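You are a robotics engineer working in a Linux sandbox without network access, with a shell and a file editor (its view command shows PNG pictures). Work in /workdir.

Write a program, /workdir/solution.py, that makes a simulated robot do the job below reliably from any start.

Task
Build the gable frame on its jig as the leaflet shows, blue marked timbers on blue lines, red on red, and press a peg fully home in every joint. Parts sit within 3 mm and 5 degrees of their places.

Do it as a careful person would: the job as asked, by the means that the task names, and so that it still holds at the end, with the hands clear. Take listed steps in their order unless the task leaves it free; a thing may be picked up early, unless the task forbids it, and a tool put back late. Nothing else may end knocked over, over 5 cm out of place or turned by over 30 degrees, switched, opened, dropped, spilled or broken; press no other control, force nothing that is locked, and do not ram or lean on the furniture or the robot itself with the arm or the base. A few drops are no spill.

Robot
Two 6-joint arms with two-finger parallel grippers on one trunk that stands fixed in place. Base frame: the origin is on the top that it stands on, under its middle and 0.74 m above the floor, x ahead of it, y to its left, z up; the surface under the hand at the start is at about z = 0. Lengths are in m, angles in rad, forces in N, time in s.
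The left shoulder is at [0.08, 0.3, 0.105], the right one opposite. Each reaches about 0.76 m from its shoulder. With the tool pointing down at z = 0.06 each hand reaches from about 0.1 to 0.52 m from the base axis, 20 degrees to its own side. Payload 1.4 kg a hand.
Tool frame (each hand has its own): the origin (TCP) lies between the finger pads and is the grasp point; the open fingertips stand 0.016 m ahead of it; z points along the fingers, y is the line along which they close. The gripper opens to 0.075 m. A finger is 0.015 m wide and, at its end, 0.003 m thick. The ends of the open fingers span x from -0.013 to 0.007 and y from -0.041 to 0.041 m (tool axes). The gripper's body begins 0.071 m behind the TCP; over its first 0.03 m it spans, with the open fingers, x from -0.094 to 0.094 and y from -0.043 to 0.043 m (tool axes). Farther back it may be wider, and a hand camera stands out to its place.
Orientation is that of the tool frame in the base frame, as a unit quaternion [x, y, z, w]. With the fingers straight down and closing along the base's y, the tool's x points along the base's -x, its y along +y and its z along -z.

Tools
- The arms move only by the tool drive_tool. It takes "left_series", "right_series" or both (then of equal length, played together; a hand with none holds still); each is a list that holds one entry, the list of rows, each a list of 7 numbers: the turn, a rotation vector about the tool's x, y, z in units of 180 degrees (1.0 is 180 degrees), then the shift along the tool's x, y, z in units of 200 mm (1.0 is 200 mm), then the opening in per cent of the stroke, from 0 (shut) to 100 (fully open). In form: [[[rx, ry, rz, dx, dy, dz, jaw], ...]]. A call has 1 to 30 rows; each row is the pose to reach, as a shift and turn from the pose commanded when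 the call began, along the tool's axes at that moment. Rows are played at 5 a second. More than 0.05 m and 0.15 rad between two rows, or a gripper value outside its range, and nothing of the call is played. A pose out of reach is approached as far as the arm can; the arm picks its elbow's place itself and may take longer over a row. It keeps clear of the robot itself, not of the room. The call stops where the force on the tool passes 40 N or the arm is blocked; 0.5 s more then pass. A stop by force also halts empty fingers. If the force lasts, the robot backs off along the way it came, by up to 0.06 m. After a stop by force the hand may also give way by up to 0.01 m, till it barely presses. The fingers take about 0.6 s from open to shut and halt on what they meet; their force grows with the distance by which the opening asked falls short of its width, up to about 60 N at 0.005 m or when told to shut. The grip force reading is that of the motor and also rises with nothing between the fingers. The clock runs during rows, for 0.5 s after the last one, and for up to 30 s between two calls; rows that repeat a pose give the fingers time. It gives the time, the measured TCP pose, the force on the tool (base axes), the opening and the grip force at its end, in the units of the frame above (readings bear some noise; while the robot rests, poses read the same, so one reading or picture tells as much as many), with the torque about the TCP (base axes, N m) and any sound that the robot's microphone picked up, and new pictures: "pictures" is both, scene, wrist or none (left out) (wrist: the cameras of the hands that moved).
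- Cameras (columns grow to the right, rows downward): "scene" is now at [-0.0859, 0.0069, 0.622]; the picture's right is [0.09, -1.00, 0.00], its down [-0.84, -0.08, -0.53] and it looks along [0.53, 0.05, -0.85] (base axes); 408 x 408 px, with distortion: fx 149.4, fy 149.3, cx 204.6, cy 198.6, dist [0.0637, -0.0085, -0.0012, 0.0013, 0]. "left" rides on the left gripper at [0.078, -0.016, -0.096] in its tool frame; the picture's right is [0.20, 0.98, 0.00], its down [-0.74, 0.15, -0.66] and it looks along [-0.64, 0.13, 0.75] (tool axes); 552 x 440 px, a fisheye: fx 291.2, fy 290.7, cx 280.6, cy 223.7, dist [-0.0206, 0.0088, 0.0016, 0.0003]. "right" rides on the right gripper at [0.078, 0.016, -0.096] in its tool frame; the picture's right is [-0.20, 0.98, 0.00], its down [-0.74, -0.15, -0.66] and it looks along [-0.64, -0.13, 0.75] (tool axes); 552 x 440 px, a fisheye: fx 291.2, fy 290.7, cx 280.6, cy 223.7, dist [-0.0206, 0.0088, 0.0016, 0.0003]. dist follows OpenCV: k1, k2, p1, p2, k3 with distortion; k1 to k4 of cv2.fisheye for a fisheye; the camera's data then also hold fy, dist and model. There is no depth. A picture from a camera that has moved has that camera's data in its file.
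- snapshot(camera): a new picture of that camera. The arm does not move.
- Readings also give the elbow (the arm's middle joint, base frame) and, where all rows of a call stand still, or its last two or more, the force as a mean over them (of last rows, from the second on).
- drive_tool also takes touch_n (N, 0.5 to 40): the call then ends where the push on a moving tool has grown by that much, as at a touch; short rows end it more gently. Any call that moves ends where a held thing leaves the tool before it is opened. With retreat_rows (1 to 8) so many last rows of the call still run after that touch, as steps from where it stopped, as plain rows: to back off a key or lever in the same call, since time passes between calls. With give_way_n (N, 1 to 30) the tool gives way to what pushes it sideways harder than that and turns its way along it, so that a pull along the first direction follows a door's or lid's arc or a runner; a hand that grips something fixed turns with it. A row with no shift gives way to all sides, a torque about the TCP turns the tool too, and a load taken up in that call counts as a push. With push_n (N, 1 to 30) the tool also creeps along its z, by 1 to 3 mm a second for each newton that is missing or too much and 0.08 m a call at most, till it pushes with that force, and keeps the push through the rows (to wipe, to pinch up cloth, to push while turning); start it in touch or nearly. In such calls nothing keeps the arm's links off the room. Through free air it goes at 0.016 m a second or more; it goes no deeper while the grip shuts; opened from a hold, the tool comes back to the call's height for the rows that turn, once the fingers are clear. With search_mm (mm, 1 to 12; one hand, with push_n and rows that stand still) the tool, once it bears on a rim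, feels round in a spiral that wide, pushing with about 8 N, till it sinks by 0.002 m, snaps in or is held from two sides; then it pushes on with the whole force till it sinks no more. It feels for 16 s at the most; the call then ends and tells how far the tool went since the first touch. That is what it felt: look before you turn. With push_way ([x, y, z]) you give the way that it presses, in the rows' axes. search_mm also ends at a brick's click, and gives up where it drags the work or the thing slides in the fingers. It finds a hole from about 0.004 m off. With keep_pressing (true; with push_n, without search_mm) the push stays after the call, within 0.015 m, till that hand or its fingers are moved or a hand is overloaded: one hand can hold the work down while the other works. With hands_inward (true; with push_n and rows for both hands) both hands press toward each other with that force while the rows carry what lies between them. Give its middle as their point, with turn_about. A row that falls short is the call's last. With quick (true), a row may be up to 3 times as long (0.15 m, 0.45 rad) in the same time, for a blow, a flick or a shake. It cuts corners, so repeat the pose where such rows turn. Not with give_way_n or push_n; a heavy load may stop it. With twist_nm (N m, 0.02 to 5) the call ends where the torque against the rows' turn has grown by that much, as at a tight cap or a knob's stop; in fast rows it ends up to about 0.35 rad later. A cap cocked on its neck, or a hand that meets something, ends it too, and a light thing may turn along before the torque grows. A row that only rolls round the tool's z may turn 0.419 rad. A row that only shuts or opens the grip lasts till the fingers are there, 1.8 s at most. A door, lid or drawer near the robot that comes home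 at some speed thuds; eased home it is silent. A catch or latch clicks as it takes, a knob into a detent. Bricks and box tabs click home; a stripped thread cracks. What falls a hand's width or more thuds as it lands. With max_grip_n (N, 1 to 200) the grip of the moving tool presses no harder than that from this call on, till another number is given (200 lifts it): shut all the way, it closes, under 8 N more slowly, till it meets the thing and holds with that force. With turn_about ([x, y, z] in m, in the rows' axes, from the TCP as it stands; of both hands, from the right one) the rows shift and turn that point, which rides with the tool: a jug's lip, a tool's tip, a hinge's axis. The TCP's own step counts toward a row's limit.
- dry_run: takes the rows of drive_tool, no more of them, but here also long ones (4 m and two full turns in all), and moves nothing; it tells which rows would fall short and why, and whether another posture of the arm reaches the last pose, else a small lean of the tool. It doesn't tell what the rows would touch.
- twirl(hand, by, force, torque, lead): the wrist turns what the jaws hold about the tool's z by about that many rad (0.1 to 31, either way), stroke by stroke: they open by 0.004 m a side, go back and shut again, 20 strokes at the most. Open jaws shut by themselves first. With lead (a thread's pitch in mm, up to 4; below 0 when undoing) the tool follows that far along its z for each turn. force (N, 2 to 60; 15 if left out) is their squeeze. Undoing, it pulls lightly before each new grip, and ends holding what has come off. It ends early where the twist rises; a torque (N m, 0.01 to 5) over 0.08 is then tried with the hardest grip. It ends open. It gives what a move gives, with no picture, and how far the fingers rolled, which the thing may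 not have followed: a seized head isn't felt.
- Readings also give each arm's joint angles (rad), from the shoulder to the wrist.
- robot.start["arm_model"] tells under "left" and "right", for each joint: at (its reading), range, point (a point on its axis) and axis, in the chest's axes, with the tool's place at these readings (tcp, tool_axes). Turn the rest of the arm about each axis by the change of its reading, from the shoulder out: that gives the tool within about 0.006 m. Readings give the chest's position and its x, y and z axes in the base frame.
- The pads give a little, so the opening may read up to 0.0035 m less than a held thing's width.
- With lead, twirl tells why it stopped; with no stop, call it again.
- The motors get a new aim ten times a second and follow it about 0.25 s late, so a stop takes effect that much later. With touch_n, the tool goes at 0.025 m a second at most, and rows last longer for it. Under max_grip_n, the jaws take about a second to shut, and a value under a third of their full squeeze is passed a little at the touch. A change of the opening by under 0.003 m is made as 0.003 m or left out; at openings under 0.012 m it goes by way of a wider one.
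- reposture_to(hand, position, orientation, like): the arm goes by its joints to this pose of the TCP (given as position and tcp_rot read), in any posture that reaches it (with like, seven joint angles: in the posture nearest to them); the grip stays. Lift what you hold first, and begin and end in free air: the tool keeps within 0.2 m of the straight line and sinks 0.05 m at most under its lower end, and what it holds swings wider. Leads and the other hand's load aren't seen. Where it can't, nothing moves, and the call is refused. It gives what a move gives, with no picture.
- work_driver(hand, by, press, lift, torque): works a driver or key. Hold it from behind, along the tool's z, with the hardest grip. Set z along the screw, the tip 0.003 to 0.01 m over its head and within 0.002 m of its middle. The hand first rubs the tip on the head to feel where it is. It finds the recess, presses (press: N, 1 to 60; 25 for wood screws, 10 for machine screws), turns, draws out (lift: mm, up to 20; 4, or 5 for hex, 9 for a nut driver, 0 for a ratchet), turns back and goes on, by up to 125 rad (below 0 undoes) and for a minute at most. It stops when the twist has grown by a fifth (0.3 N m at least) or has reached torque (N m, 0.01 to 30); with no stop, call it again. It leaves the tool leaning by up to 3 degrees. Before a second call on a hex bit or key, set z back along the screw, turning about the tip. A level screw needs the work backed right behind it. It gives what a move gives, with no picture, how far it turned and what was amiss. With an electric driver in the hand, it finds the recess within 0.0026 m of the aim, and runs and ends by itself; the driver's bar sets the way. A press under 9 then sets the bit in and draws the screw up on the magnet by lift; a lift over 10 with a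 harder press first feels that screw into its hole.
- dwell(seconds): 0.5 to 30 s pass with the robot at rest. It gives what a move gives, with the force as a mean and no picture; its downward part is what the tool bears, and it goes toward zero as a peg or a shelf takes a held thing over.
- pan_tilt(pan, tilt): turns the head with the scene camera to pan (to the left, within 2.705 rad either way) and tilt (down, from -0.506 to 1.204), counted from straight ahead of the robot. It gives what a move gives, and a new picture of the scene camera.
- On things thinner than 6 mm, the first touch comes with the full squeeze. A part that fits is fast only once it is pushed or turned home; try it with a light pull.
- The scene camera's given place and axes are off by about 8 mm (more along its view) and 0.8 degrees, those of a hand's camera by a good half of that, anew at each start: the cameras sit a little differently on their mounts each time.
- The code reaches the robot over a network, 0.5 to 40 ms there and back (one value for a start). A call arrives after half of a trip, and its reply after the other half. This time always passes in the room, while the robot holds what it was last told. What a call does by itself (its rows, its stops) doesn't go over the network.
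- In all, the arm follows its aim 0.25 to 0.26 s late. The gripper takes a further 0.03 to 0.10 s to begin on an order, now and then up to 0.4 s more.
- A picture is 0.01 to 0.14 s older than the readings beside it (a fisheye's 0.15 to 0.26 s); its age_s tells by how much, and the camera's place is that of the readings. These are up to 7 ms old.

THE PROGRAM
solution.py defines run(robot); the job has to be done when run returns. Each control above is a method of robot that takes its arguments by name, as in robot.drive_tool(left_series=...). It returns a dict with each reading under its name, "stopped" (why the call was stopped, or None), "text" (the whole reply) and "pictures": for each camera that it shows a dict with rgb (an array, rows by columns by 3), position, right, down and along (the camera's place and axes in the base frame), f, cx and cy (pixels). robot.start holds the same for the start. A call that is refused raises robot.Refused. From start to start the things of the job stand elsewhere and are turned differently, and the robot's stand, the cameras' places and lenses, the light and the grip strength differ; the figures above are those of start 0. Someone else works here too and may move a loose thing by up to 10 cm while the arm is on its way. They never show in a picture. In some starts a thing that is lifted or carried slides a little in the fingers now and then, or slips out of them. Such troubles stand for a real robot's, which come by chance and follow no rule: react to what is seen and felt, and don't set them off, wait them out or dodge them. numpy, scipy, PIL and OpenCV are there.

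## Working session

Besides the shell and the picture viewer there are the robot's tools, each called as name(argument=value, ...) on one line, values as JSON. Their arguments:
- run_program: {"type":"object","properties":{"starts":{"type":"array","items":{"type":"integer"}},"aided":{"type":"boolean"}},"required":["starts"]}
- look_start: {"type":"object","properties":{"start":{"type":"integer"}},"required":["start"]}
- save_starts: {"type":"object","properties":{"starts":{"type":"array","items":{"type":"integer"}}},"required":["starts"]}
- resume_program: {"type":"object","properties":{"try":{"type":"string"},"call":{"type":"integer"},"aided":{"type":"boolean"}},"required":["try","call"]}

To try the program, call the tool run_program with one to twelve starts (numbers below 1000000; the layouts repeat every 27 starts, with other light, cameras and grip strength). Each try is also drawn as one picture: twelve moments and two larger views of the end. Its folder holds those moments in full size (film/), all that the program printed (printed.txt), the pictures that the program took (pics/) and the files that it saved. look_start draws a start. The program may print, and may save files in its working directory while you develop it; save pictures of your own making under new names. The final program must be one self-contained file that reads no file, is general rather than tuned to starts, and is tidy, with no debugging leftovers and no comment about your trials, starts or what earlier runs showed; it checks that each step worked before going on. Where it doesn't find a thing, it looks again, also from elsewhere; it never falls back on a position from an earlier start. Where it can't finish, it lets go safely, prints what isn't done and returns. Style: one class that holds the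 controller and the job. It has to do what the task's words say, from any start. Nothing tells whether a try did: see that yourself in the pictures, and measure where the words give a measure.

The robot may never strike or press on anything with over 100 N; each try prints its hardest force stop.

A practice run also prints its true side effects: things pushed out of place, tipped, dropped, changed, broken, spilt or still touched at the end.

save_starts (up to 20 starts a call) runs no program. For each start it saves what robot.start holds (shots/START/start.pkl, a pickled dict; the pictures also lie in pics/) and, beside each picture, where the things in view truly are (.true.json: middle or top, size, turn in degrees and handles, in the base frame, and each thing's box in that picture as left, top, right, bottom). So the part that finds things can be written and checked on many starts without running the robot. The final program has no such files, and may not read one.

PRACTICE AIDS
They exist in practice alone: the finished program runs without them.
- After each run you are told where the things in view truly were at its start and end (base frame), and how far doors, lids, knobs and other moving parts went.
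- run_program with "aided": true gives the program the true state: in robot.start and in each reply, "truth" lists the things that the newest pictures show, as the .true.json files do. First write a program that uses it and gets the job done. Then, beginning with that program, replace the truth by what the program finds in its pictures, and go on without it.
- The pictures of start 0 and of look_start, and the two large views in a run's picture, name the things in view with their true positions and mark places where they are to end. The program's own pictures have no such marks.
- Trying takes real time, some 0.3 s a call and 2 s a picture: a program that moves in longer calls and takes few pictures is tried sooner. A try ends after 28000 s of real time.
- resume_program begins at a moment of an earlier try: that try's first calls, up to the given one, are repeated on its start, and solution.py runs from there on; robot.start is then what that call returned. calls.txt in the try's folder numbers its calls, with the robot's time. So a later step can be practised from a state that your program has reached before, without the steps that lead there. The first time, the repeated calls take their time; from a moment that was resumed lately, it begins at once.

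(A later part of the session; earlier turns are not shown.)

```bash
cd /workdir; cat src/a_geometry.py src/b_parts.py src/c_vision.py
```

```text
"""Builds the timber gable frame on its jig and presses a peg into every joint.

Both arms are first calibrated against the lines on the jig. Every timber and peg is then found
with the hand cameras, measured again in the hand, and steered to its place by sight.
Poses are 4x4 matrices in the base frame; twists are (rotation vector, shift) about a pivot.
"""
import contextlib
import itertools
from collections import namedtuple
from types import SimpleNamespace

import cv2
import numpy as np
from scipy.spatial.transform import Rotation

MM = 0.001
X, Y, Z = 0, 1, 2


# ---------------------------------------------------------------------------------- geometry

def spin(axis, angle):
    """Turn about one of the coordinate axes; takes arrays of angles too."""
    angle = np.asarray(angle, float)
    pose = np.zeros(angle.shape + (4, 4)) + np.eye(4)
    i, j = (axis + 1) % 3, (axis + 2) % 3
    pose[..., i, i] = pose[..., j, j] = np.cos(angle)
    pose[..., j, i], pose[..., i, j] = np.sin(angle), -np.sin(angle)
    return pose


def shift(x=0.0, y=0.0, z=0.0):
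    """Pure shift; takes arrays too."""
    step = np.stack(np.broadcast_arrays(x, y, z), -1)
    pose = np.zeros(step.shape[:-1] + (4, 4)) + np.eye(4)
    pose[..., :3, 3] = step
    return pose


def place(pose):
    return pose[..., :3, 3]


def heading(pose):
    return np.arctan2(pose[..., 1, 0], pose[..., 0, 0])


def level(pose, z):
    """The pose laid flat at height z."""
    return shift(pose[..., 0, 3], pose[..., 1, 3], z) @ spin(Z, heading(pose))


def apply(pose, points):
    return points @ np.swapaxes(pose[..., :3, :3], -1, -2) + pose[..., None, :3, 3]


def motion(twist, pivot):
    """The rigid motion that a twist about the pivot stands for."""
    twist = np.asarray(twist, float)
    pose = np.zeros(twist.shape[:-1] + (4, 4)) + np.eye(4)
    pose[..., :3, :3] = Rotation.from_rotvec(twist[..., :3]).as_matrix()
    pose[..., :3, 3] = pivot - pose[..., :3, :3] @ pivot + twist[..., 3:]
    return pose


def twist_between(start, end):
    """The twist about the start's origin that leads to the end."""
    turn = Rotation.from_matrix(end[..., :3, :3] @ np.swapaxes(start[..., :3, :3], -1, -2))
    return np.concatenate([turn.as_rotvec(), place(end) - place(start)], -1)


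def norm(vectors):
    return np.linalg.norm(vectors, axis=-1)


def unit(vectors):
    return vectors / (norm(vectors)[..., None] + 1e-12)


def spread(turns, shifts, frame=np.eye(4)):
    """Covariance of a twist from its standard deviations along the axes of a frame."""
    axes = np.kron(np.eye(2), frame[:3, :3])
    return axes @ np.diag(np.square(np.r_[turns, shifts])) @ axes.T


def around(corners, z, count=12):
    """Points at height z on the sides of a polygon, so many on each."""
    shares = np.linspace(0, 1, count, endpoint=False)[:, None, None]
    ring = (corners + (np.roll(corners, -1, 0) - corners) * shares).swapaxes(0, 1).reshape(-1, 2)
    return np.c_[ring, np.full(len(ring), z)]


def outside(corners, points):
    """About how far points lie outside a convex polygon, seen from above; negative within it."""
    along = unit(np.roll(corners, -1, 0) - corners)
    normals = np.c_[along[:, 1], -along[:, 0]]
    return (points[..., :2] @ normals.T - (corners * normals).sum(1)).max(-1)


def grid(*axes):
    """All combinations of the values, as one flat array for each axis."""
    return np.reshape(np.meshgrid(*axes, indexing="ij"), (len(axes), -1))


def eased(length):
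    """Shares of a way that is so many full steps long, with a soft start and a softer end."""
    count = int(np.ceil(length + min(1.5 * length, 2.2) + 1e-6))
    steps = np.minimum(1, np.minimum(0.5 * np.arange(1, count + 1), 0.15 * 2.0**np.arange(count)[::-1]))
    return np.cumsum(steps) / steps.sum()


inv = np.linalg.inv


# -------------------------------------------------------------------------------------- arms

SIDE = {"left": 1, "right": -1}
LOWER = np.array([-2.5, -1.53, 0.5, -1.5359, -1.5359, -2.059])  # the elbow is never let straight
UPPER = np.array([2.5, 2.05, 3.05, 1.5359, 1.5359, 2.059])
JOINT_AXES = (Z, Y, Y, Y, Z, Z)
SHOULDER, UPPER_ARM, FOREARM, ELBOW_RISE, WRIST = 0.02, 0.264, 0.245, 0.06, 0.074
FLANGE = shift(0.044, 0, 0.1663)
STROKE, FINGERTIP = 0.075, 0.016
STIFFNESS = np.array([80, 80, 80, 10, 10, 10])  # of the joints' servos (N m per rad)
DOWN = spin(Y, np.pi)
# Sections of a finger in the tool frame (mm): z, from x, to x, thickness.
FINGER = ((16, -8, 6, 3), (-8, -18, 7, 9), (-50, -47, 8, 31), (-66, -58, 8, 31))
# The gripper's body: its outline in the tool's x and z, and half its width.
BODY, BODY_HALF = np.array([(14, -66), (-96, -53), (-96, -110), (14, -110)]) * MM, 48 * MM


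def arm_base(hand):
    return np.array([0.06, 0.3 * SIDE[hand], 0.105])


def body_gap(points):
    """Least distance of each set of points from the head's pole and the arms' feet."""
    feet = [norm(points[..., :2] - arm_base(hand)[:2]) - 0.06 for hand in SIDE]
    return np.minimum.reduce([norm(points[..., :2]) - 0.075, *feet]).min(-1)


def links(hand, q):
    """The frames of the six joints and of the tool."""
    q = np.moveaxis(q, -1, 0)
    steps = (shift(*arm_base(hand)) @ spin(Z, q[0]),
             shift(SHOULDER) @ spin(Y, q[1]),
             shift(z=UPPER_ARM) @ spin(Y, q[2] - np.pi / 2),
             shift(FOREARM, 0, ELBOW_RISE) @ spin(Y, q[3]),
             shift(WRIST) @ spin(Z, q[4]),
             spin(Y, np.pi / 2) @ spin(Z, q[5]),
             FLANGE)
    return list(itertools.accumulate(steps, np.matmul))


def forward(hand, q):
    return links(hand, q)[-1]


def inverse(hand, tool):
    """Joint angles for a tool pose; NaN where the arm is too short."""
    wrist = place(tool @ inv(FLANGE)) - arm_base(hand)
    yaw = np.arctan2(wrist[..., 1], wrist[..., 0])
    local = spin(Z, -yaw) @ tool
    bend = np.arcsin(np.clip(local[..., 1, 2], -1, 1))
    pitch = np.arctan2(-local[..., 2, 2], local[..., 0, 2])
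    out = norm(wrist[..., :2]) - SHOULDER - WRIST * np.cos(pitch)
    up = wrist[..., 2] + WRIST * np.sin(pitch)
    span, fore = np.hypot(out, up), np.hypot(FOREARM, ELBOW_RISE)
    with np.errstate(invalid="ignore"):
        lift = np.arctan2(out, up) - np.arccos((UPPER_ARM**2 + span**2 - fore**2) / (2 * UPPER_ARM * span))
        elbow = np.arccos((span**2 - UPPER_ARM**2 - fore**2) / (2 * UPPER_ARM * fore))
    elbow = elbow + np.arctan2(ELBOW_RISE, FOREARM)
    roll = heading(spin(Y, -np.pi / 2) @ spin(Z, -bend) @ spin(Y, -pitch) @ local)
    return np.stack([yaw, lift, elbow, pitch - lift - elbow + np.pi / 2, bend, roll], -1)


def slack(q):
    """How far the joints are from their limits; negative where the pose is out of reach."""
    return np.nan_to_num(np.minimum(q - LOWER, UPPER - q).min(-1), nan=-1.0)


def jacobian(hand, q, pivot):
    """Twist about the pivot for each joint, as columns."""
    frames = links(hand, q)
    axes = np.stack([frame[..., :3, axis] for frame, axis in zip(frames, JOINT_AXES)], -2)
    levers = pivot[..., None, :] - np.stack([place(frame) for frame in frames[:6]], -2)
    return np.swapaxes(np.concatenate([axes, np.cross(axes, levers)], -1), -1, -2)


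def strain(hand, q, point, force):
    """How far the aims must lie beyond the joints for a point of the tool to press with this force."""
    return force @ jacobian(hand, q, apply(forward(hand, q), point[None])[0])[3:] / STIFFNESS


def gravity_torque(hand, q):
    """Rough torque of the arm's own weight on each joint, which makes the links sag."""
    frames = links(hand, q)
    torque = 0.0
    for last, centre, mass in ((1, (0, 0, 0.13), 1.4), (2, (0.12, 0, 0.03), 1.0),
                               (3, (0.05, 0, 0), 0.7), (5, (0, 0, 0.07), 0.75)):
        lift = jacobian(hand, q, place(frames[last] @ shift(*centre)))[..., 5, :]
        torque = torque - 9.81 * mass * lift * (np.arange(6) <= last)
    return torque


def upright(hand, position, pitch=0.0, roll=0.0, lean=0.0):
    """A tool pose that points down, then is pitched away from its arm, leaned and rolled."""
    position = np.asarray(position, float)
    out = position - arm_base(hand)
    return (shift(*np.moveaxis(position, -1, 0)) @ spin(Z, np.arctan2(out[..., 1], out[..., 0]))
            @ spin(Y, -np.asarray(pitch)) @ spin(X, lean) @ DOWN @ spin(Z, roll))


def finger_points(openings):
    """Close-set points on the fingers at these openings and on the body's underside, in the tool frame."""
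    z, x0, x1, thick = (np.interp([16, 12, 8, 3, -2, -8, -15, -23, -34], [s[0] for s in FINGER[::-1]], column) * MM
                        for column in np.transpose(FINGER[::-1]))
    points = [np.stack(np.broadcast_arrays(np.linspace(x0, x1, 6), side * (opening / 2 + out * thick), z), -1)
              for opening in openings for side in (-1, 1) for out in (0, 1)]
    underside = [around(BODY, y, 7)[:8, [X, Z, Y]] for y in np.linspace(-BODY_HALF, BODY_HALF, 9)]
    return np.vstack([np.reshape(points, (-1, 3)), *underside])


def gripper_solids(opening):
    """The fingers and the gripper's body in the tool frame, each as two rings of points."""
    def ring(z, x0, x1, y0, y1):
        return around(np.array([(x0, y0), (x1, y0), (x1, y1), (x0, y1)]) * MM, z * MM, 3)

    solids = [np.vstack([around(BODY, y, 3)[:, [X, Z, Y]] for y in (-BODY_HALF, BODY_HALF)])]
    for side in (-1, 1):
        rings = [ring(z, x0, x1, side * opening / MM / 2, side * (opening / MM / 2 + thick))
                 for z, x0, x1, thick in FINGER]
        solids += [np.vstack(pair) for pair in zip(rings, rings[1:])]
    return solids


# ------------------------------------------------------------------------------ jig and parts
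# The jig's frame lies on its top face in the middle of the tie beam, with x toward the apex and
# y toward the blue side. A timber's frame lies in the middle of its top face, x along it.
# A peg's frame lies on its axis where the head meets the shank, with z toward the tip.

HALF, HEIGHT = 11 * MM, 20 * MM
HOLE_RADIUS, NOTCH_PLAY, MARK_HALF = 4.05 * MM, 0.25 * MM, (11 * MM, 9 * MM)
HEAD, SHANK, HEAD_RADIUS, SHANK_RADIUS, TIP_RADIUS = np.array([16, 19, 6.5, 4, 2.8]) * MM
TIP, PEG_BALANCE = np.array([0, 0, SHANK]), 2.6 * MM  # a peg's weight lies this far within its head
BOARD = np.array([[-153, -204], [185, -204], [185, 204], [-153, 204]]) * MM
BOARD_TOP, PIN_RADIUS, PIN_HEIGHT = 12 * MM, 5 * MM, 8 * MM
PINS = np.array([(x, side * y) for side in (1, -1)
                 for x, y in ((0, 191), (-17, 135), (17, 75), (-121, 88), (-121, 122))]) * MM
LEAFLET, LEAFLET_SLOPE = np.array([(0, -210), (297, -210), (297, 210), (0, 210)]) * MM, np.radians(62)
RED, WHITE, BLUE, WOOD, OAK = range(5)

# In the leaflet's order: middle (mm) and heading (degrees) on the jig, length along the centre
# line (mm), slant of the two ends, colour, and place of the mark (mm).
TIMBERS = {
    "tie beam": ((0, 0), 90, 370, (0, 0), WHITE, None),
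    "blue post": ((-62, 105), 0, 146, (0, 0), BLUE, -51.5),
    "red post": ((-62, -105), 0, 146, (0, 0), RED, -51.5),
    "blue brace": ((-32.5, 72.5), -45, 123, (1, -1), BLUE, 0),
    "red brace": ((-32.5, -72.5), 45, 123, (-1, 1), RED, 0),
    "blue rafter": ((62.3, 87.7), -45, 270, (0, 0), BLUE, -35),
    "red rafter": ((62.3, -87.7), 45, 270, (0, 0), RED, -35),
    "collar beam": ((72, 0), 90, 187.1, (-1, 1), WHITE, None),
}
# Lower timber, upper timber, and the place of the peg on the jig (mm); the joints with the most play come last.
JOINTS = [(lower.format(colour), upper.format(colour), (x, side * y))
          for lower, upper, x, y in (("tie beam", "{} rafter", 0, 150), ("{} rafter", "collar beam", 72, 78),
                                     ("tie beam", "{} brace", 0, 40), ("{} post", "{} brace", -65, 105),
                                     ("tie beam", "{} post", 0, 105))
          for colour, side in (("red", -1), ("blue", 1))] + [("blue rafter", "red rafter", (150, 0))]


def trace(corners, z, channel, skip=()):
    """Edge points round a polygon, as rows of place, direction and picture channel.

    The brighter side of an edge lies to the left of its direction."""
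    rows = []
    for i, (a, b) in enumerate(zip(corners, np.roll(corners, -1, 0))):
        length = norm(b - a)
        count = int(length / (5 * MM if length > 35 * MM else 3 * MM))
        if i not in skip:
            rows += [[*(a + unit(b - a) * at), z, *unit(b - a), 0, channel]
                     for at in np.linspace(3 * MM, length - 3 * MM, count * (count > 2))]
    return np.array(rows).reshape(-1, 7)


def rim(centre, count=16):
    """Edge points round a peg hole."""
    angle = np.arange(count) * 2 * np.pi / count
    out = np.stack([np.cos(angle), np.sin(angle), 0 * angle], -1)
    return np.c_[centre + HOLE_RADIUS * out, np.cross(out, [0, 0, 1]), np.full(count, WOOD)]


def moved(pose, edges):
    return np.c_[apply(pose, edges[:, :3]), edges[:, 3:6] @ pose[:3, :3].T, edges[:, 6]]


def strip(start, end):
    """Corners of a stretch of timber between two cuts, each given as place and slant."""
    return np.array([(at + slant * y, y) for (at, slant), y in
                     ((start, -HALF), (end, -HALF), (end, HALF), (start, HALF))])


def flat_thing(name, outline, height, faces, holes, colour=WHITE, mark=None):
    """A timber or the peg block: its top faces, holes and mark give the edges that a camera sees."""
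    holes = np.array(holes)
    edges = [trace(face, 0, WOOD) for face in faces] + [rim(hole) for hole in holes]
    keys = [(WHITE, hole) for hole in holes]
    if mark is not None:
        corners = np.array([(-1, -1), (-1, 1), (1, 1), (1, -1)]) * MARK_HALF + (mark, 0)
        edges = [part[np.abs(part[:, 0] - mark) > MARK_HALF[0] + 2 * MM] for part in edges]
        edges.append(trace(corners, 0.25 * MM, WOOD, skip=(1, 3)))
        keys.append((colour, np.array([mark, 0, 0])))
    return SimpleNamespace(name=name, outline=outline, height=height, faces=faces, holes=holes, keys=keys,
                           edges=np.vstack(edges), pose=None, last_seen=None, seated=False)


def block_model():
    outline = np.array([(-1, -1), (1, -1), (1, 1), (-1, 1)]) * (107.5 * MM, 35 * MM)
    holes = [(x * MM, y * MM, 0) for x in range(-90, 91, 36) for y in (-18, 18)]
    return flat_thing("peg block", outline, 26 * MM, [outline], holes)


def timber_model(name):
    """A timber with its notches, its seat on the jig, and the timber that it meets at each hole."""
    middle, angle, length, slants, colour, mark = TIMBERS[name]
    seat = shift(*np.multiply(middle, MM), HEIGHT) @ spin(Z, np.radians(angle))
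    ends = [(-length * MM / 2, slants[0]), (length * MM / 2, slants[1])]
    holes, cuts, mates = [], list(ends), []
    for lower, upper, at in JOINTS:
        if name in (lower, upper):
            along = (inv(seat) @ [*np.multiply(at, MM), 0, 1])[0]
            holes.append((along, 0, -HEIGHT / 2 if name == lower else 0))
            mates.append(upper if name == lower else lower)
            if name == lower:
                cross = np.radians(TIMBERS[upper][1] - angle)
< truncated lines 337-542 >
...] / (values[channel].max(1, keepdims=True) + 10)]
            if channel == WOOD:  # before white paper, wood is the darker one
                profiles.append(-np.maximum(values[BLUE] - 100, 0) / 400)
        steps = np.array([cv2.filter2D(profile, -1, kernel[None] / kernel[kernel > 0].sum()) for profile in profiles])
        if channel == OAK:  # tint and darkness tell a peg's edge from others; the plain colours place it best
            likely = np.clip(cv2.dilate(steps[:2].max(0), np.ones((1, 5))) / 0.08 - 0.3, 0, 1)
            steps = [likely * np.linalg.norm(steps[2:], axis=0) / (values[WOOD].max(1, keepdims=True) + 40)]
        response[rows] = np.max(steps, 0)[:, 8:-8]
    offsets = offsets[9:-9]
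    before, middle, after = response[:, :-2], response[:, 1:-1], response[:, 2:]
    peaks = middle * (middle >= before) * (middle >= after)
    best = np.arange(len(edges)), (peaks * np.exp(-(offsets / radius)**2)).argmax(1)
    fine = (before[best] - after[best]) / np.minimum(before[best] - 2 * middle[best] + after[best], -1e-6) / 4
    return pixels + normal * (offsets[best[1]] + np.clip(fine, -0.5, 0.5))[:, None], normal, peaks[best]


def fit_edges(view, edges, free, pivot, cov, radii=(8, 4, 2.5, 2.5)):
    """Moves a set of edge points onto their edges in the picture, within a prior covariance.

    Gives the motion, its covariance, and the number and the share of the visible points that fit."""
    twist, prior = np.zeros(6), inv(cov)
    fit = SimpleNamespace(motion=np.eye(4), cov=cov, count=0, share=0.0)
    for radius in radii:
        pixels = project(view, apply(fit.motion, edges[:, :3]))
        seen = edges[sample(free, pixels) > 0]
        if len(seen) < 6:
            return SimpleNamespace(motion=np.eye(4), cov=cov, count=0, share=0.0)
        found, normal, contrast = find_edges(view, moved(fit.motion, seen), radius)
        for _ in range(4):
            points = apply(fit.motion, seen[:, :3])
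            nudged = project(view, points + np.vstack([np.zeros(3), 1e-5 * np.eye(3)])[:, None])
            miss, *rest = ((found - nudged) * normal).sum(-1)
            slope = (miss - rest).T / 1e-5
            rows = np.c_[np.cross(points - pivot - twist[3:], slope), slope]
            weight = np.clip(contrast / 0.08 - 0.5, 0, 1) / (1 + (miss / (radius / 5))**2)
            fit.cov = inv(rows.T @ (rows * weight[:, None]) + prior)
            twist = twist + fit.cov @ (rows.T @ (weight * miss) - prior @ twist)
            fit.motion = motion(twist, pivot)
        fit.count = int(((contrast > 0.06) & (np.abs(miss) < 1.0)).sum())
        fit.share = fit.count / len(seen)
    return fit


def search_lines(view, lines, cov, rng):
    """Coarse search for the motion about the camera that puts the jig's lines onto the picture's."""
    maps, pivot, lines = line_maps(view.picture["rgb"]) * view.free[..., None], place(view.pose), lines[::2]
    root = np.linalg.cholesky(cov)
    twists, scale = 1.2 * rng.normal(size=(5000, 6)) @ root.T, 0.4
    for sigma in (5, 4, 4, 3, 3, 2, 2, 1.5):
        values = sample(blur(maps, sigma), project(view, apply(motion(twists, pivot), lines[:, :3])))
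        score = np.sqrt(values[:, np.arange(len(lines)), lines[:, 6].astype(int)]).sum(1)
        best = twists[np.argsort(-score)[:40]]
        twists = np.vstack([best, np.repeat(best, 25, 0) + scale * rng.normal(size=(1000, 6)) @ root.T])
        scale *= 0.7
    return motion(twists[0], pivot)


def top_view(view, image, bounds, z, step):
    """The image as seen from above on the level z; rows run along x and columns along y."""
    (x0, x1), (y0, y1) = bounds
    xs, ys = np.meshgrid(np.arange(x0, x1, step), np.arange(y0, y1, step), indexing="ij")
    points = np.dstack([xs, ys, np.full_like(xs, z)])
    return sample(image, project(view, points)), points


def spot_jig(picture):
    """Rough place and heading of the jig: in the scene picture it is darker than all four sides round it."""
    step = 4 * MM
    view = SimpleNamespace(picture=picture, pose=camera_pose(picture))
    shade, points = top_view(view, np.log(picture["rgb"][..., 1].astype(np.float32) + 8),
                             ((0.0, 0.9), (-0.5, 0.6)), BOARD_TOP, step)
    shade = np.clip(shade, *np.percentile(shade[20:150, 50:-50], (15, 55)))
    offsets = np.moveaxis(np.mgrid[-80:81, -80:81], 0, -1) * step
    found = []
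    for angle in np.radians(np.arange(-20, 21, 2)):
        local = offsets @ spin(Z, angle)[:2, :2]
        beyond = np.dstack([BOARD.min(0) - local, local - BOARD.max(0)])
        depth, side = beyond.max(-1), beyond.argmax(-1)
        score = 0.0
        for nearest in (side == i for i in range(4)):
            inner, outer = nearest & (depth < 0) & (depth > -24 * MM), nearest & (depth > 0) & (depth < 16 * MM)
            score = score + np.sqrt(np.maximum(cv2.filter2D(shade, -1, outer / outer.sum() - inner / inner.sum()), 0))
        cell = np.unravel_index(score.argmax(), score.shape)
        found.append((score[cell], *points[cell][:2], angle))
    return np.array(max(found)[1:])


def summits(score, least, most, apart=9):
    """Cells of the highest local maxima of a map."""
    cells = np.argwhere((score > least) & (score >= cv2.dilate(score, np.ones((apart, apart), np.uint8))))
    return tuple(cells[np.argsort(-score[tuple(cells.T)])[:most]].T)


def below(view, image, z):
    """The image from above on the level z, at a millimetre a cell, the cells' places, and which of them it shows."""
    reach = 1.7 * (view.pose[2, 3] - z) * np.array([-1, 1])
    values, points = top_view(view, image.astype(np.float32), place(view.pose)[:2, None] + reach, z, MM)
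    return values, points, visible(view, points)


def find_keys(view):
    """Pixels of what looks like a hole in wood (under WHITE), a red mark or a blue mark."""
    rgb, points, shown = below(view, view.picture["rgb"], HEIGHT)
    shade = blur(np.log(channels(rgb)[WOOD] + 8), 1)
    ring = np.sort([np.roll(shade, np.round(1.5 * spot / MM).astype(int), (0, 1)) for spot in rim(0, 12)[:, :2]], 0)
    red, green, blue = np.moveaxis(blur(rgb, 5) + 8, -1, 0)
    scores = {WHITE: blur(ring[1] - blur(shade, 1.5), 1) * (green > 1.1 * blue),
              RED: (red - green) / (red + green) - 0.2, BLUE: (blue - red) / (blue + red) + 0.05}
    shown = cv2.erode(np.uint8(shown), np.ones((9, 9), np.uint8))
    return {kind: project(view, points[summits(score * shown, 0.15, 25)]) for kind, score in scores.items()}


def key_places(views, kind, z):
    """The holes or marks of all views on the level z, each of them once."""
    points = np.vstack([unproject(view, view.keys[kind], z) for view in views])
    near = norm(points[:, None] - points) < 2.5 * MM
    return (near @ points / near.sum(1)[:, None])[~np.triu(near, 1).any(0)]


def exposed(view, thing, pose):
    """The thing's edge points at this pose, except those hidden in notches and those beside a sliver of a side face."""
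    points, eye = thing.edges[:, :3], place(inv(pose) @ view.pose)
    passing = points + (eye - points) * (points[:, 2] / (points[:, 2] - eye[2]))[:, None]
    hidden = (np.min([outside(face, passing) for face in thing.faces], 0) < MM) & (points[:, 2] < 0)
    facing = (np.cross(thing.edges[:, 3:6], [0, 0, 1]) * unit(eye - points)).sum(1)
    side = facing * thing.height / norm(eye - points) * view.picture["f"]
    sliver = (side > 0.7) & (side < 5) & (outside(thing.outline, points) > -0.1 * MM)
    return moved(pose, thing.edges[~hidden & ~sliver])


def fit_thing(view, thing, pose, cov, pivot=None, **options):
    """Fits a flat thing to the picture; the evidence weighs the edge points that fit against those that do not."""
    fit = fit_edges(view, exposed(view, thing, pose), view.free, place(pose) if pivot is None else pivot, cov, **options)
    fit.pose = fit.motion @ pose
    fit.evidence = fit.count * (3 - 2 / max(fit.share, 0.01))
    return fit


def guess_poses(views, thing, ground):
    """Poses of a flat thing that put two of its holes or marks onto two in the pictures."""
    keys = [(key, key_places(views, kind, ground + thing.height + key[2])) for kind, key in thing.keys[::-1][:6]]
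    poses = []
    for (a, starts), (b, ends) in itertools.combinations(keys, 2):
        spans = (ends - starts[:, None])[..., :2]
        i, j = np.nonzero(np.abs(norm(spans) - norm((b - a)[:2])) < 2.5 * MM + 0.02 * norm(b - a))
        turn = np.arctan2(*spans[i, j].T[::-1]) - np.arctan2(*(b - a)[1::-1])
        poses.append(shift(*((starts[i] + ends[j]) / 2).T) @ spin(Z, turn) @ shift(*-(a + b) / 2))
    return np.concatenate(poses)


def outline_score(view, edges, poses):
    """A quick count of the edge points that have the brighter side within, for each of many poses."""
    inward = 2 * MM * np.cross([0, 0, 1], edges[:, 3:6])
    pixels = project(view, np.stack([apply(poses, edges[:, :3] + way * inward) for way in (1, -1)]))
    inner, outer = channels(colours(view, pixels))[WOOD] + 8
    return ((np.clip(np.log(inner / outer) / 0.15, -1, 1) - 0.5) * sample(view.free, pixels).all(0)).sum(1)


def well_marked(view, thing, pose):
    """Whether the thing's mark, if it is in view, has its colour."""
    kind, key = thing.keys[-1]
    point = apply(pose, key[None])
    if kind == WHITE or not visible(view, point)[0]:
        return True
    red, green, blue = colours(view, project(view, point))[0]
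    return blue > 1.2 * red if kind == BLUE else red > 1.7 * green


def pale_map(rgb):
    """How strongly yellow each pixel is, as a logarithm; the timbers are more so than all else."""
    values = channels(blur(rgb.astype(np.float32), 1))
    return np.log(np.maximum(values[WOOD] - values[BLUE], 0) + 30)


def bar_spot(view, length):
    """Score, middle and heading of the clearest pale bar of this length."""
    step, found = 3 * MM, []
    shade, points = top_view(view, pale_map(view.picture["rgb"]), place(view.pose)[:2, None] + (-0.3, 0.3), 0.03, step)
    shown = visible(view, points) & (steepness(place(view.pose), points) > 0.5) & on_table(points)
    layers = np.float32(np.dstack([shade, shown, points[..., :2]]))
    for turn in np.arange(0, np.pi, 0.05):
        warp = cv2.getRotationMatrix2D((100, 100), -np.degrees(turn), 1)
        shade, shown, x, y = cv2.split(cv2.warpAffine(layers, warp, (200, 200)))
        ridge = np.clip((shade - np.maximum(np.roll(shade, 7, 1), np.roll(shade, -7, 1))) / 0.3, -1, 1)
        score = cv2.blur(ridge * shown, (3, int(length / step)), borderType=cv2.BORDER_CONSTANT)
        best = np.unravel_index(score.argmax(), score.shape)
        found.append((score[best], x[best], y[best], turn))
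    return max(found)


def search_bar(views, length, spot, rng):
    """The score and the pose of the pale bar near a spot that best fits the views, whichever way it is rolled."""
    edges = trace(strip((-length / 2, 0), (length / 2, 0)), 0, WOOD)[::2]
    inward, maps = np.cross([0, 0, 1], edges[:, 3:6]), [pale_map(view.picture["rgb"]) for view in views]
    scale = np.array([15 * MM, 15 * MM, 0.05, 8 * MM, 0.1])
    tries = np.r_[spot, 0.025, 0] + scale * rng.normal(size=(4000, 5))
    for _ in range(9):
        x, y, yaw, z, pitch = tries.T
        poses, score = shift(x, y, z) @ spin(Z, yaw) @ spin(Y, pitch), 0
        for view, shade in zip(views, maps):
            nearer = np.sign(((place(inv(poses) @ view.pose)[:, None] - edges[:, :3]) * inward).sum(-1, keepdims=True))
            outline = edges[:, :3] + nearer * (0, 0, HEIGHT / 2)
            pixels = project(view, np.stack([apply(poses, outline + way * 3 * MM * inward) for way in (1, -1)]))
            inner, outer = sample(shade, pixels)
            score = score + ((np.tanh((inner - outer) / 0.3) - 0.2) * sample(view.free, pixels).all(0)).mean(1)
        order, scale = np.argsort(-score)[:25], 0.65 * scale
        tries = np.vstack([tries[order], np.repeat(tries[order], 20, 0) + scale * rng.normal(size=(500, 5))])
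    return score[order[0]] / len(views), poses[order[0]]


def silhouette(view, poses, outline=PEG_OUTLINE):
    """The edge points of a peg's outline as the camera sees it, for one pose or many."""
    along, ray = poses[..., :3, 2], unit(place(poses) - place(view.pose))
    across = unit(np.cross(ray, along))
    depth = np.cross(across, along) * np.where((along * ray).sum(-1, keepdims=True) > 0, 1, -1)
    axes = np.stack([across, depth, along], -2)
    points = outline[:, :3] @ axes + place(poses)[..., None, :]
    return np.concatenate([points, outline[:, 3:] @ axes, np.full_like(points[..., :1], OAK)], -1)


def fit_peg(view, pose, cov, outline=PEG_OUTLINE):
    """Fits a peg's outline to the picture, from starts all over the range that the covariance allows."""
    sizes, axes = np.linalg.eigh(cov[3:, 3:])
    reaches = np.round(2.2 * np.sqrt(sizes) / (2 * MM))
    fits = []
    for start in 2 * MM * grid(*(np.arange(-reach, reach + 1) for reach in reaches)).T @ axes.T:
        fit = fit_edges(view, silhouette(view, shift(*start) @ pose, outline), view.free, place(pose), cov, (4, 2.5, 2.5))
        fit.pose = fit.motion @ shift(*start) @ pose
        step = place(fit.pose) - place(pose)
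        fit.evidence = fit.count * (3 - 2 / max(fit.share, 0.01)) - 0.3 * step @ inv(cov[3:, 3:]) @ step
        fits.append(fit)
    return max(fits, key=lambda fit: fit.evidence)


def peg_score(view, poses, outline=PEG_OUTLINE):
    """How clearly the picture shows oak within a peg's outline and none round it, from -1 to 1."""
    edges = silhouette(view, poses, outline)
    inward = 1.3 * MM * unit(np.cross(place(view.pose) - edges[..., :3], edges[..., 3:6]))
    pixels = project(view, np.stack([edges[..., :3] + inward, edges[..., :3] - inward]))
    inner, outer = sample(view.oak, pixels)
    shown = sample(view.free, pixels).all(0)
    return (np.tanh((inner - outer) / 0.4) * shown).sum(-1) / np.maximum(shown.sum(-1), 0.5 * shown.shape[-1])


def peg_spots(view):
    """Places of patches of oak that are seen steeply enough."""
    oak, points, shown = below(view, view.oak, 10 * MM)
    return points[summits(blur(oak * shown, 5) * (steepness(place(view.pose), points) > 0.55), 0.25, 20, 19)]


def search_peg(views, spot, relief, rng):
    """The score and the pose of the lying peg near a spot that best fits the views."""
    scale, yaws = np.array([5 * MM, 5 * MM, 0.4]), rng.uniform(-np.pi, np.pi, 2000)
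    origins = spot - spin(Z, yaws)[:, :3, 0] * rng.uniform(-HEAD / 2, SHANK, (len(yaws), 1))
    tries = np.c_[origins[:, :2], yaws] + 0.6 * scale * rng.normal(size=(len(yaws), 3))
    for _ in range(7):
        poses = resting(relief, *tries.T)
        score = np.sort([peg_score(view, poses) for view in views], 0)[-3:].mean(0) - 0.2 * np.abs(poses[:, 2, 2])**2
        order, scale = np.argsort(-score)[:25], 0.6 * scale
        tries = np.vstack([tries[order], np.repeat(tries[order], 12, 0) + scale * rng.normal(size=(300, 3))])
    return score[order[0]], poses[order[0]]
```

```bash
cd /workdir; sed -n 100,190p src/b_parts.py; sed -n 1,125p src/c_vision.py
```

```text
            mates.append(upper if name == lower else lower)
            if name == lower:
                cross = np.radians(TIMBERS[upper][1] - angle)
                reach = (HALF + NOTCH_PLAY) / abs(np.sin(cross))
                cuts += [(min(along + way * reach, ends[1][0]), 1 / np.tan(cross)) for way in (-1, 1)]
    cuts.sort()
    faces = [strip(a, b) for a, b in zip(cuts[::2], cuts[1::2]) if b[0] - a[0] > MM]
    timber = flat_thing(name, strip(*ends), HEIGHT, faces, holes, colour, mark if mark is None else mark * MM)
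    timber.seat, timber.mates, timber.colour, timber.length = seat, mates, colour, length * MM
    timber.rolled_about = np.zeros(3)
    return timber


def jig_lines(timbers):
    """Points on the outlines that are drawn on the jig, away from their crossings."""
    parts = [moved(t.seat @ shift(z=-HEIGHT), trace(t.outline, 0, t.colour)) for t in timbers]
    gaps = [[np.abs(outside(other.outline, apply(inv(other.seat), part[:, :3]))) > 4 * MM
             for other in timbers if other is not timber] for part, timber in zip(parts, timbers)]
    return np.vstack([part[np.all(gap, 0)] for part, gap in zip(parts, gaps)])


def peg_outline(shoulder):
    """Edge points of a peg's silhouette as rows of place and direction: across, in depth, and along the peg.

    The head's shoulder has its points at the given angles."""
    rows = [(side * radius, 0, z * MM, 0, 0, side) for side in (1, -1)
            for radius, stations in ((HEAD_RADIUS, range(-13, 0, 3)), (SHANK_RADIUS, range(6, 16, 3))) for z in stations]
    for z, radius, way, angles in ((-HEAD, HEAD_RADIUS - MM, -1, (-0.8, -0.4, 0, 0.4, 0.8)),
                                   (0, HEAD_RADIUS - 0.2 * MM, 1, shoulder), (SHANK, TIP_RADIUS, 1, (-0.6, 0, 0.6))):
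        rows += [(radius * np.sin(a), way * radius * np.cos(a), z, -way * np.cos(a), np.sin(a), 0) for a in angles]
    return np.array(rows)


PEG_OUTLINE, PEG_STATIONS = peg_outline((-1, 1)), np.linspace(-HEAD, SHANK - 2 * MM, 12)
HEAD_OUTLINE = np.array([row for row in peg_outline((-1, -0.6, -0.2, 0.2, 0.6, 1)) if row[2] <= 0])
SHANK_OUTLINE = PEG_OUTLINE[PEG_OUTLINE[:, 2] > 0]


def new_peg(pose, score):
    return SimpleNamespace(name="peg", pose=pose, score=score, seated=False, joint=None, presses=0)


def standing(peg):
    return peg.pose[2, 2] < -0.95


def spine(pose):
    """Points along a peg's axis, from the head to the tip."""
    return apply(pose, np.outer(PEG_STATIONS, [0, 0, 1]))


def overlap(pose, other):
    """Whether two pegs at these poses would take up the same room, seen from above."""
    return norm(spine(pose)[:, None, :2] - spine(other)[:, :2]).min() < 6 * MM


def resting(relief, x, y, yaw):
    """Poses in which pegs come to rest on the relief, with their tips toward the heading yaw."""
    tilts = np.linspace(-0.9, 0.9, 25)
    poses = shift(x, y) @ spin(Z, yaw)
    axes = apply(poses[..., None, :, :], spine(spin(Y, np.pi / 2 + tilts)))
    radii = np.outer(np.cos(tilts), np.where(PEG_STATIONS < MM, HEAD_RADIUS, SHANK_RADIUS))
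    lifts = (height(relief, axes) + radii - axes[..., 2]).max(-1)
    lowest = (lifts + PEG_BALANCE * np.sin(tilts)).argmin(-1)
    return shift(z=np.take_along_axis(lifts, lowest[..., None], -1)[..., 0]) @ poses @ spin(Y, np.pi / 2 + tilts[lowest])


def on_table(points):
    return (np.abs(points[..., :2] - (0.36, 0.08)) < (0.4, 0.59)).all(-1)


def cell(points):
    """Column and row in a relief, which is a map of heights over the table at a millimetre a cell."""
    return np.clip(np.round(points[..., :2] / MM + (150, 800)).astype(np.int32), 0, (999, 1599))


def height(relief, points):
    column, row = np.moveaxis(cell(points), -1, 0)
    return relief[row, column] * MM


def solids(thing, pose):
    """The thing as prisms, each given by the ring of points round either of its ends."""
    if thing.name != "peg":
        return [apply(pose, np.vstack([around(thing.outline, z) for z in (0, -thing.height)]))]
    ring = rim(0, 8)[:, :3] / HOLE_RADIUS
    return [apply(pose, np.vstack([radius * ring, radius * ring + (0, 0, end)]))
            for radius, end in ((HEAD_RADIUS, -HEAD), (SHANK_RADIUS, SHANK))]


# ------------------------------------------------------------------------------------ vision

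def camera_pose(picture):
    pose = shift(*picture["position"])
    pose[:3, :3] = Rotation.from_matrix(np.transpose([picture[k] for k in ("right", "down", "along")])).as_matrix()
    return pose


def project(view, points):
    """Pixels of points of the base frame."""
    lens, k = view.picture, view.picture["dist"]
    x, y, z = np.moveaxis((points - place(view.pose)) @ view.pose[:3, :3], -1, 0)
    if lens["model"] == "fisheye":
        radius = np.hypot(x, y) + 1e-12
        angle = np.minimum(np.arctan2(radius, z), 1.7)
        scale = angle * np.polyval([*k[::-1], 1], angle**2) / radius
    else:
        z = np.maximum(z, MM)
        scale = np.polyval([k[1], k[0], 1], np.minimum((x * x + y * y) / (z * z), 4)) / z
    return np.stack([lens["cx"] + lens["f"] * x * scale, lens["cy"] + lens["fy"] * y * scale], -1)


def unproject(view, pixels, z):
    """Where the rays of a hand camera's pixels meet the level z."""
    lens = view.picture
    flat = (np.asarray(pixels, float) - (lens["cx"], lens["cy"])) / (lens["f"], lens["fy"])
    angle = bent = norm(flat)[..., None]
    for _ in range(4):
        angle = bent / np.polyval([*lens["dist"][::-1], 1], angle**2)
    rays = np.concatenate([np.sin(angle) * unit(flat), np.cos(angle)], -1) @ view.pose[:3, :3].T
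    return place(view.pose) + rays * (z - view.pose[2, 3]) / np.minimum(rays[..., 2:], -1e-3)


def sample(image, pixels):
    """Values of an image at any array of pixels; zero outside of it."""
    count = pixels.size // 2
    flat = np.resize(pixels.astype(np.float32), (count // 1024 + 1, 1024, 2))
    values = cv2.remap(image, flat, None, cv2.INTER_LINEAR).reshape(-1, *image.shape[2:])
    return values[:count].reshape(pixels.shape[:-1] + image.shape[2:])


def blur(image, sigma):
    return cv2.GaussianBlur(image, (0, 0), sigma)


def channels(rgb):
    """One value for each kind of edge: red, white and blue lines, and pale wood."""
    red, green, blue = np.moveaxis(rgb, -1, 0)
    return np.stack([red, green, blue, (red + green) / 2])


def tints(rgb):
    """Red over green and green over blue, as logarithms."""
    return -np.diff(np.log(rgb + 4), axis=-1)


def oak_map(rgb, board_tint):
    """How much each pixel looks like a peg, from 0 to 1: redder than table and timbers, yellower than the jig."""
    redder, yellower = np.moveaxis(tints(blur(rgb.astype(np.float32), 0.8)) - np.float32(board_tint), -1, 0)
    return np.clip(np.minimum((redder - 0.38 * yellower + 0.115) / 0.13, (yellower - 0.3 * redder) / 0.1), 0, 1)


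def colours(view, pixels):
    return sample(view.picture["rgb"].astype(np.float32), pixels)


def visible(view, points):
    return sample(view.free, project(view, points)) > 0


def steepness(eye, points):
    """Sine of the angle at which the eye looks down on the points; zero where an arm's foot hides them."""
    rays = points - eye
    sines = -unit(rays)[..., 2]
    for foot in (arm_base(hand)[:2] for hand in SIDE):
        share = np.clip(((foot - eye[..., :2]) * unit(rays[..., :2])).sum(-1) / norm(rays[..., :2]), 0, 1)
        sines = sines * (norm(eye[..., :2] + share[..., None] * rays[..., :2] - foot) > 0.05)
    return sines


def line_maps(rgb):
    """How much each pixel looks like a thin red, white or blue line."""
    logs = blur(np.log(rgb.astype(np.float32) + 8), 0.8)
    red, green, blue = np.moveaxis(cv2.morphologyEx(logs, cv2.MORPH_TOPHAT, np.ones((9, 9), np.uint8)), -1, 0)
    return np.clip(np.dstack([2 * (red - 0.7 * blue - 0.08), (np.minimum(red, green) - 0.15) * (blue > 0.6 * red),
                              1.5 * (blue - red - 0.08)]), 0, 1)


def hide(view, free, prisms, margin=3):
    """A copy of the mask of free pixels, without what these prisms cover."""
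    free = free.copy()
    for prism in prisms:
        top, bottom = np.split(np.round(project(view, prism)).astype(np.int32), 2)
        sides = np.stack([top, np.roll(top, -1, 0), np.roll(bottom, -1, 0), bottom], 1)
        for polygon in (top, bottom, *sides):
            cv2.fillPoly(free, [polygon], 0)
        cv2.polylines(free, [top, bottom, *sides], True, 0, 2 * margin)
    return free


def find_edges(view, edges, radius):
    """Looks across each edge point for its edge: gives pixels, normals and contrasts."""
    pixels = project(view, edges[:, :3])
    along = unit(project(view, edges[:, :3] + MM * edges[:, 3:6]) - pixels)
    normal = np.c_[along[:, 1], -along[:, 0]]
    offsets = np.arange(-radius - 4, radius + 4.1, 0.5)
    grid = (pixels[:, None, None] + normal[:, None, None] * offsets[:, None, None]
            + along[:, None, None] * np.array([[-1.5], [0], [1.5]]))
    taps = np.arange(-8, 9) / 2
    ridge = (1 - (taps / 1.6)**2) * np.exp(-(taps / 1.6)**2 / 2)
    response = np.zeros((len(edges), len(offsets) - 16), np.float32)
    for channel in np.unique(edges[:, 6]).astype(int):
        rows = edges[:, 6] == channel
        kernel = ridge - ridge.mean() if channel < WOOD else taps * np.exp(-taps**2 / 1.5)
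        values = channels(colours(view, grid[rows]).mean(2))
        if channel == OAK:  # in the gripper's shadow, a peg is merely dark
            profiles = [sample(view.oak, grid[rows]).mean(2) / 2, -np.log(values[WOOD] + 8) / 3, *values[:WOOD]]
        else:
            profiles = [values[channel] / (values[channel].max(1, keepdims=True) + 10)]
            if channel == WOOD:  # before white paper, wood is the darker one
                profiles.append(-np.maximum(values[BLUE] - 100, 0) / 400)
        steps = np.array([cv2.filter2D(profile, -1, kernel[None] / kernel[kernel > 0].sum()) for profile in profiles])
        if channel == OAK:  # tint and darkness tell a peg's edge from others; the plain colours place it best
```

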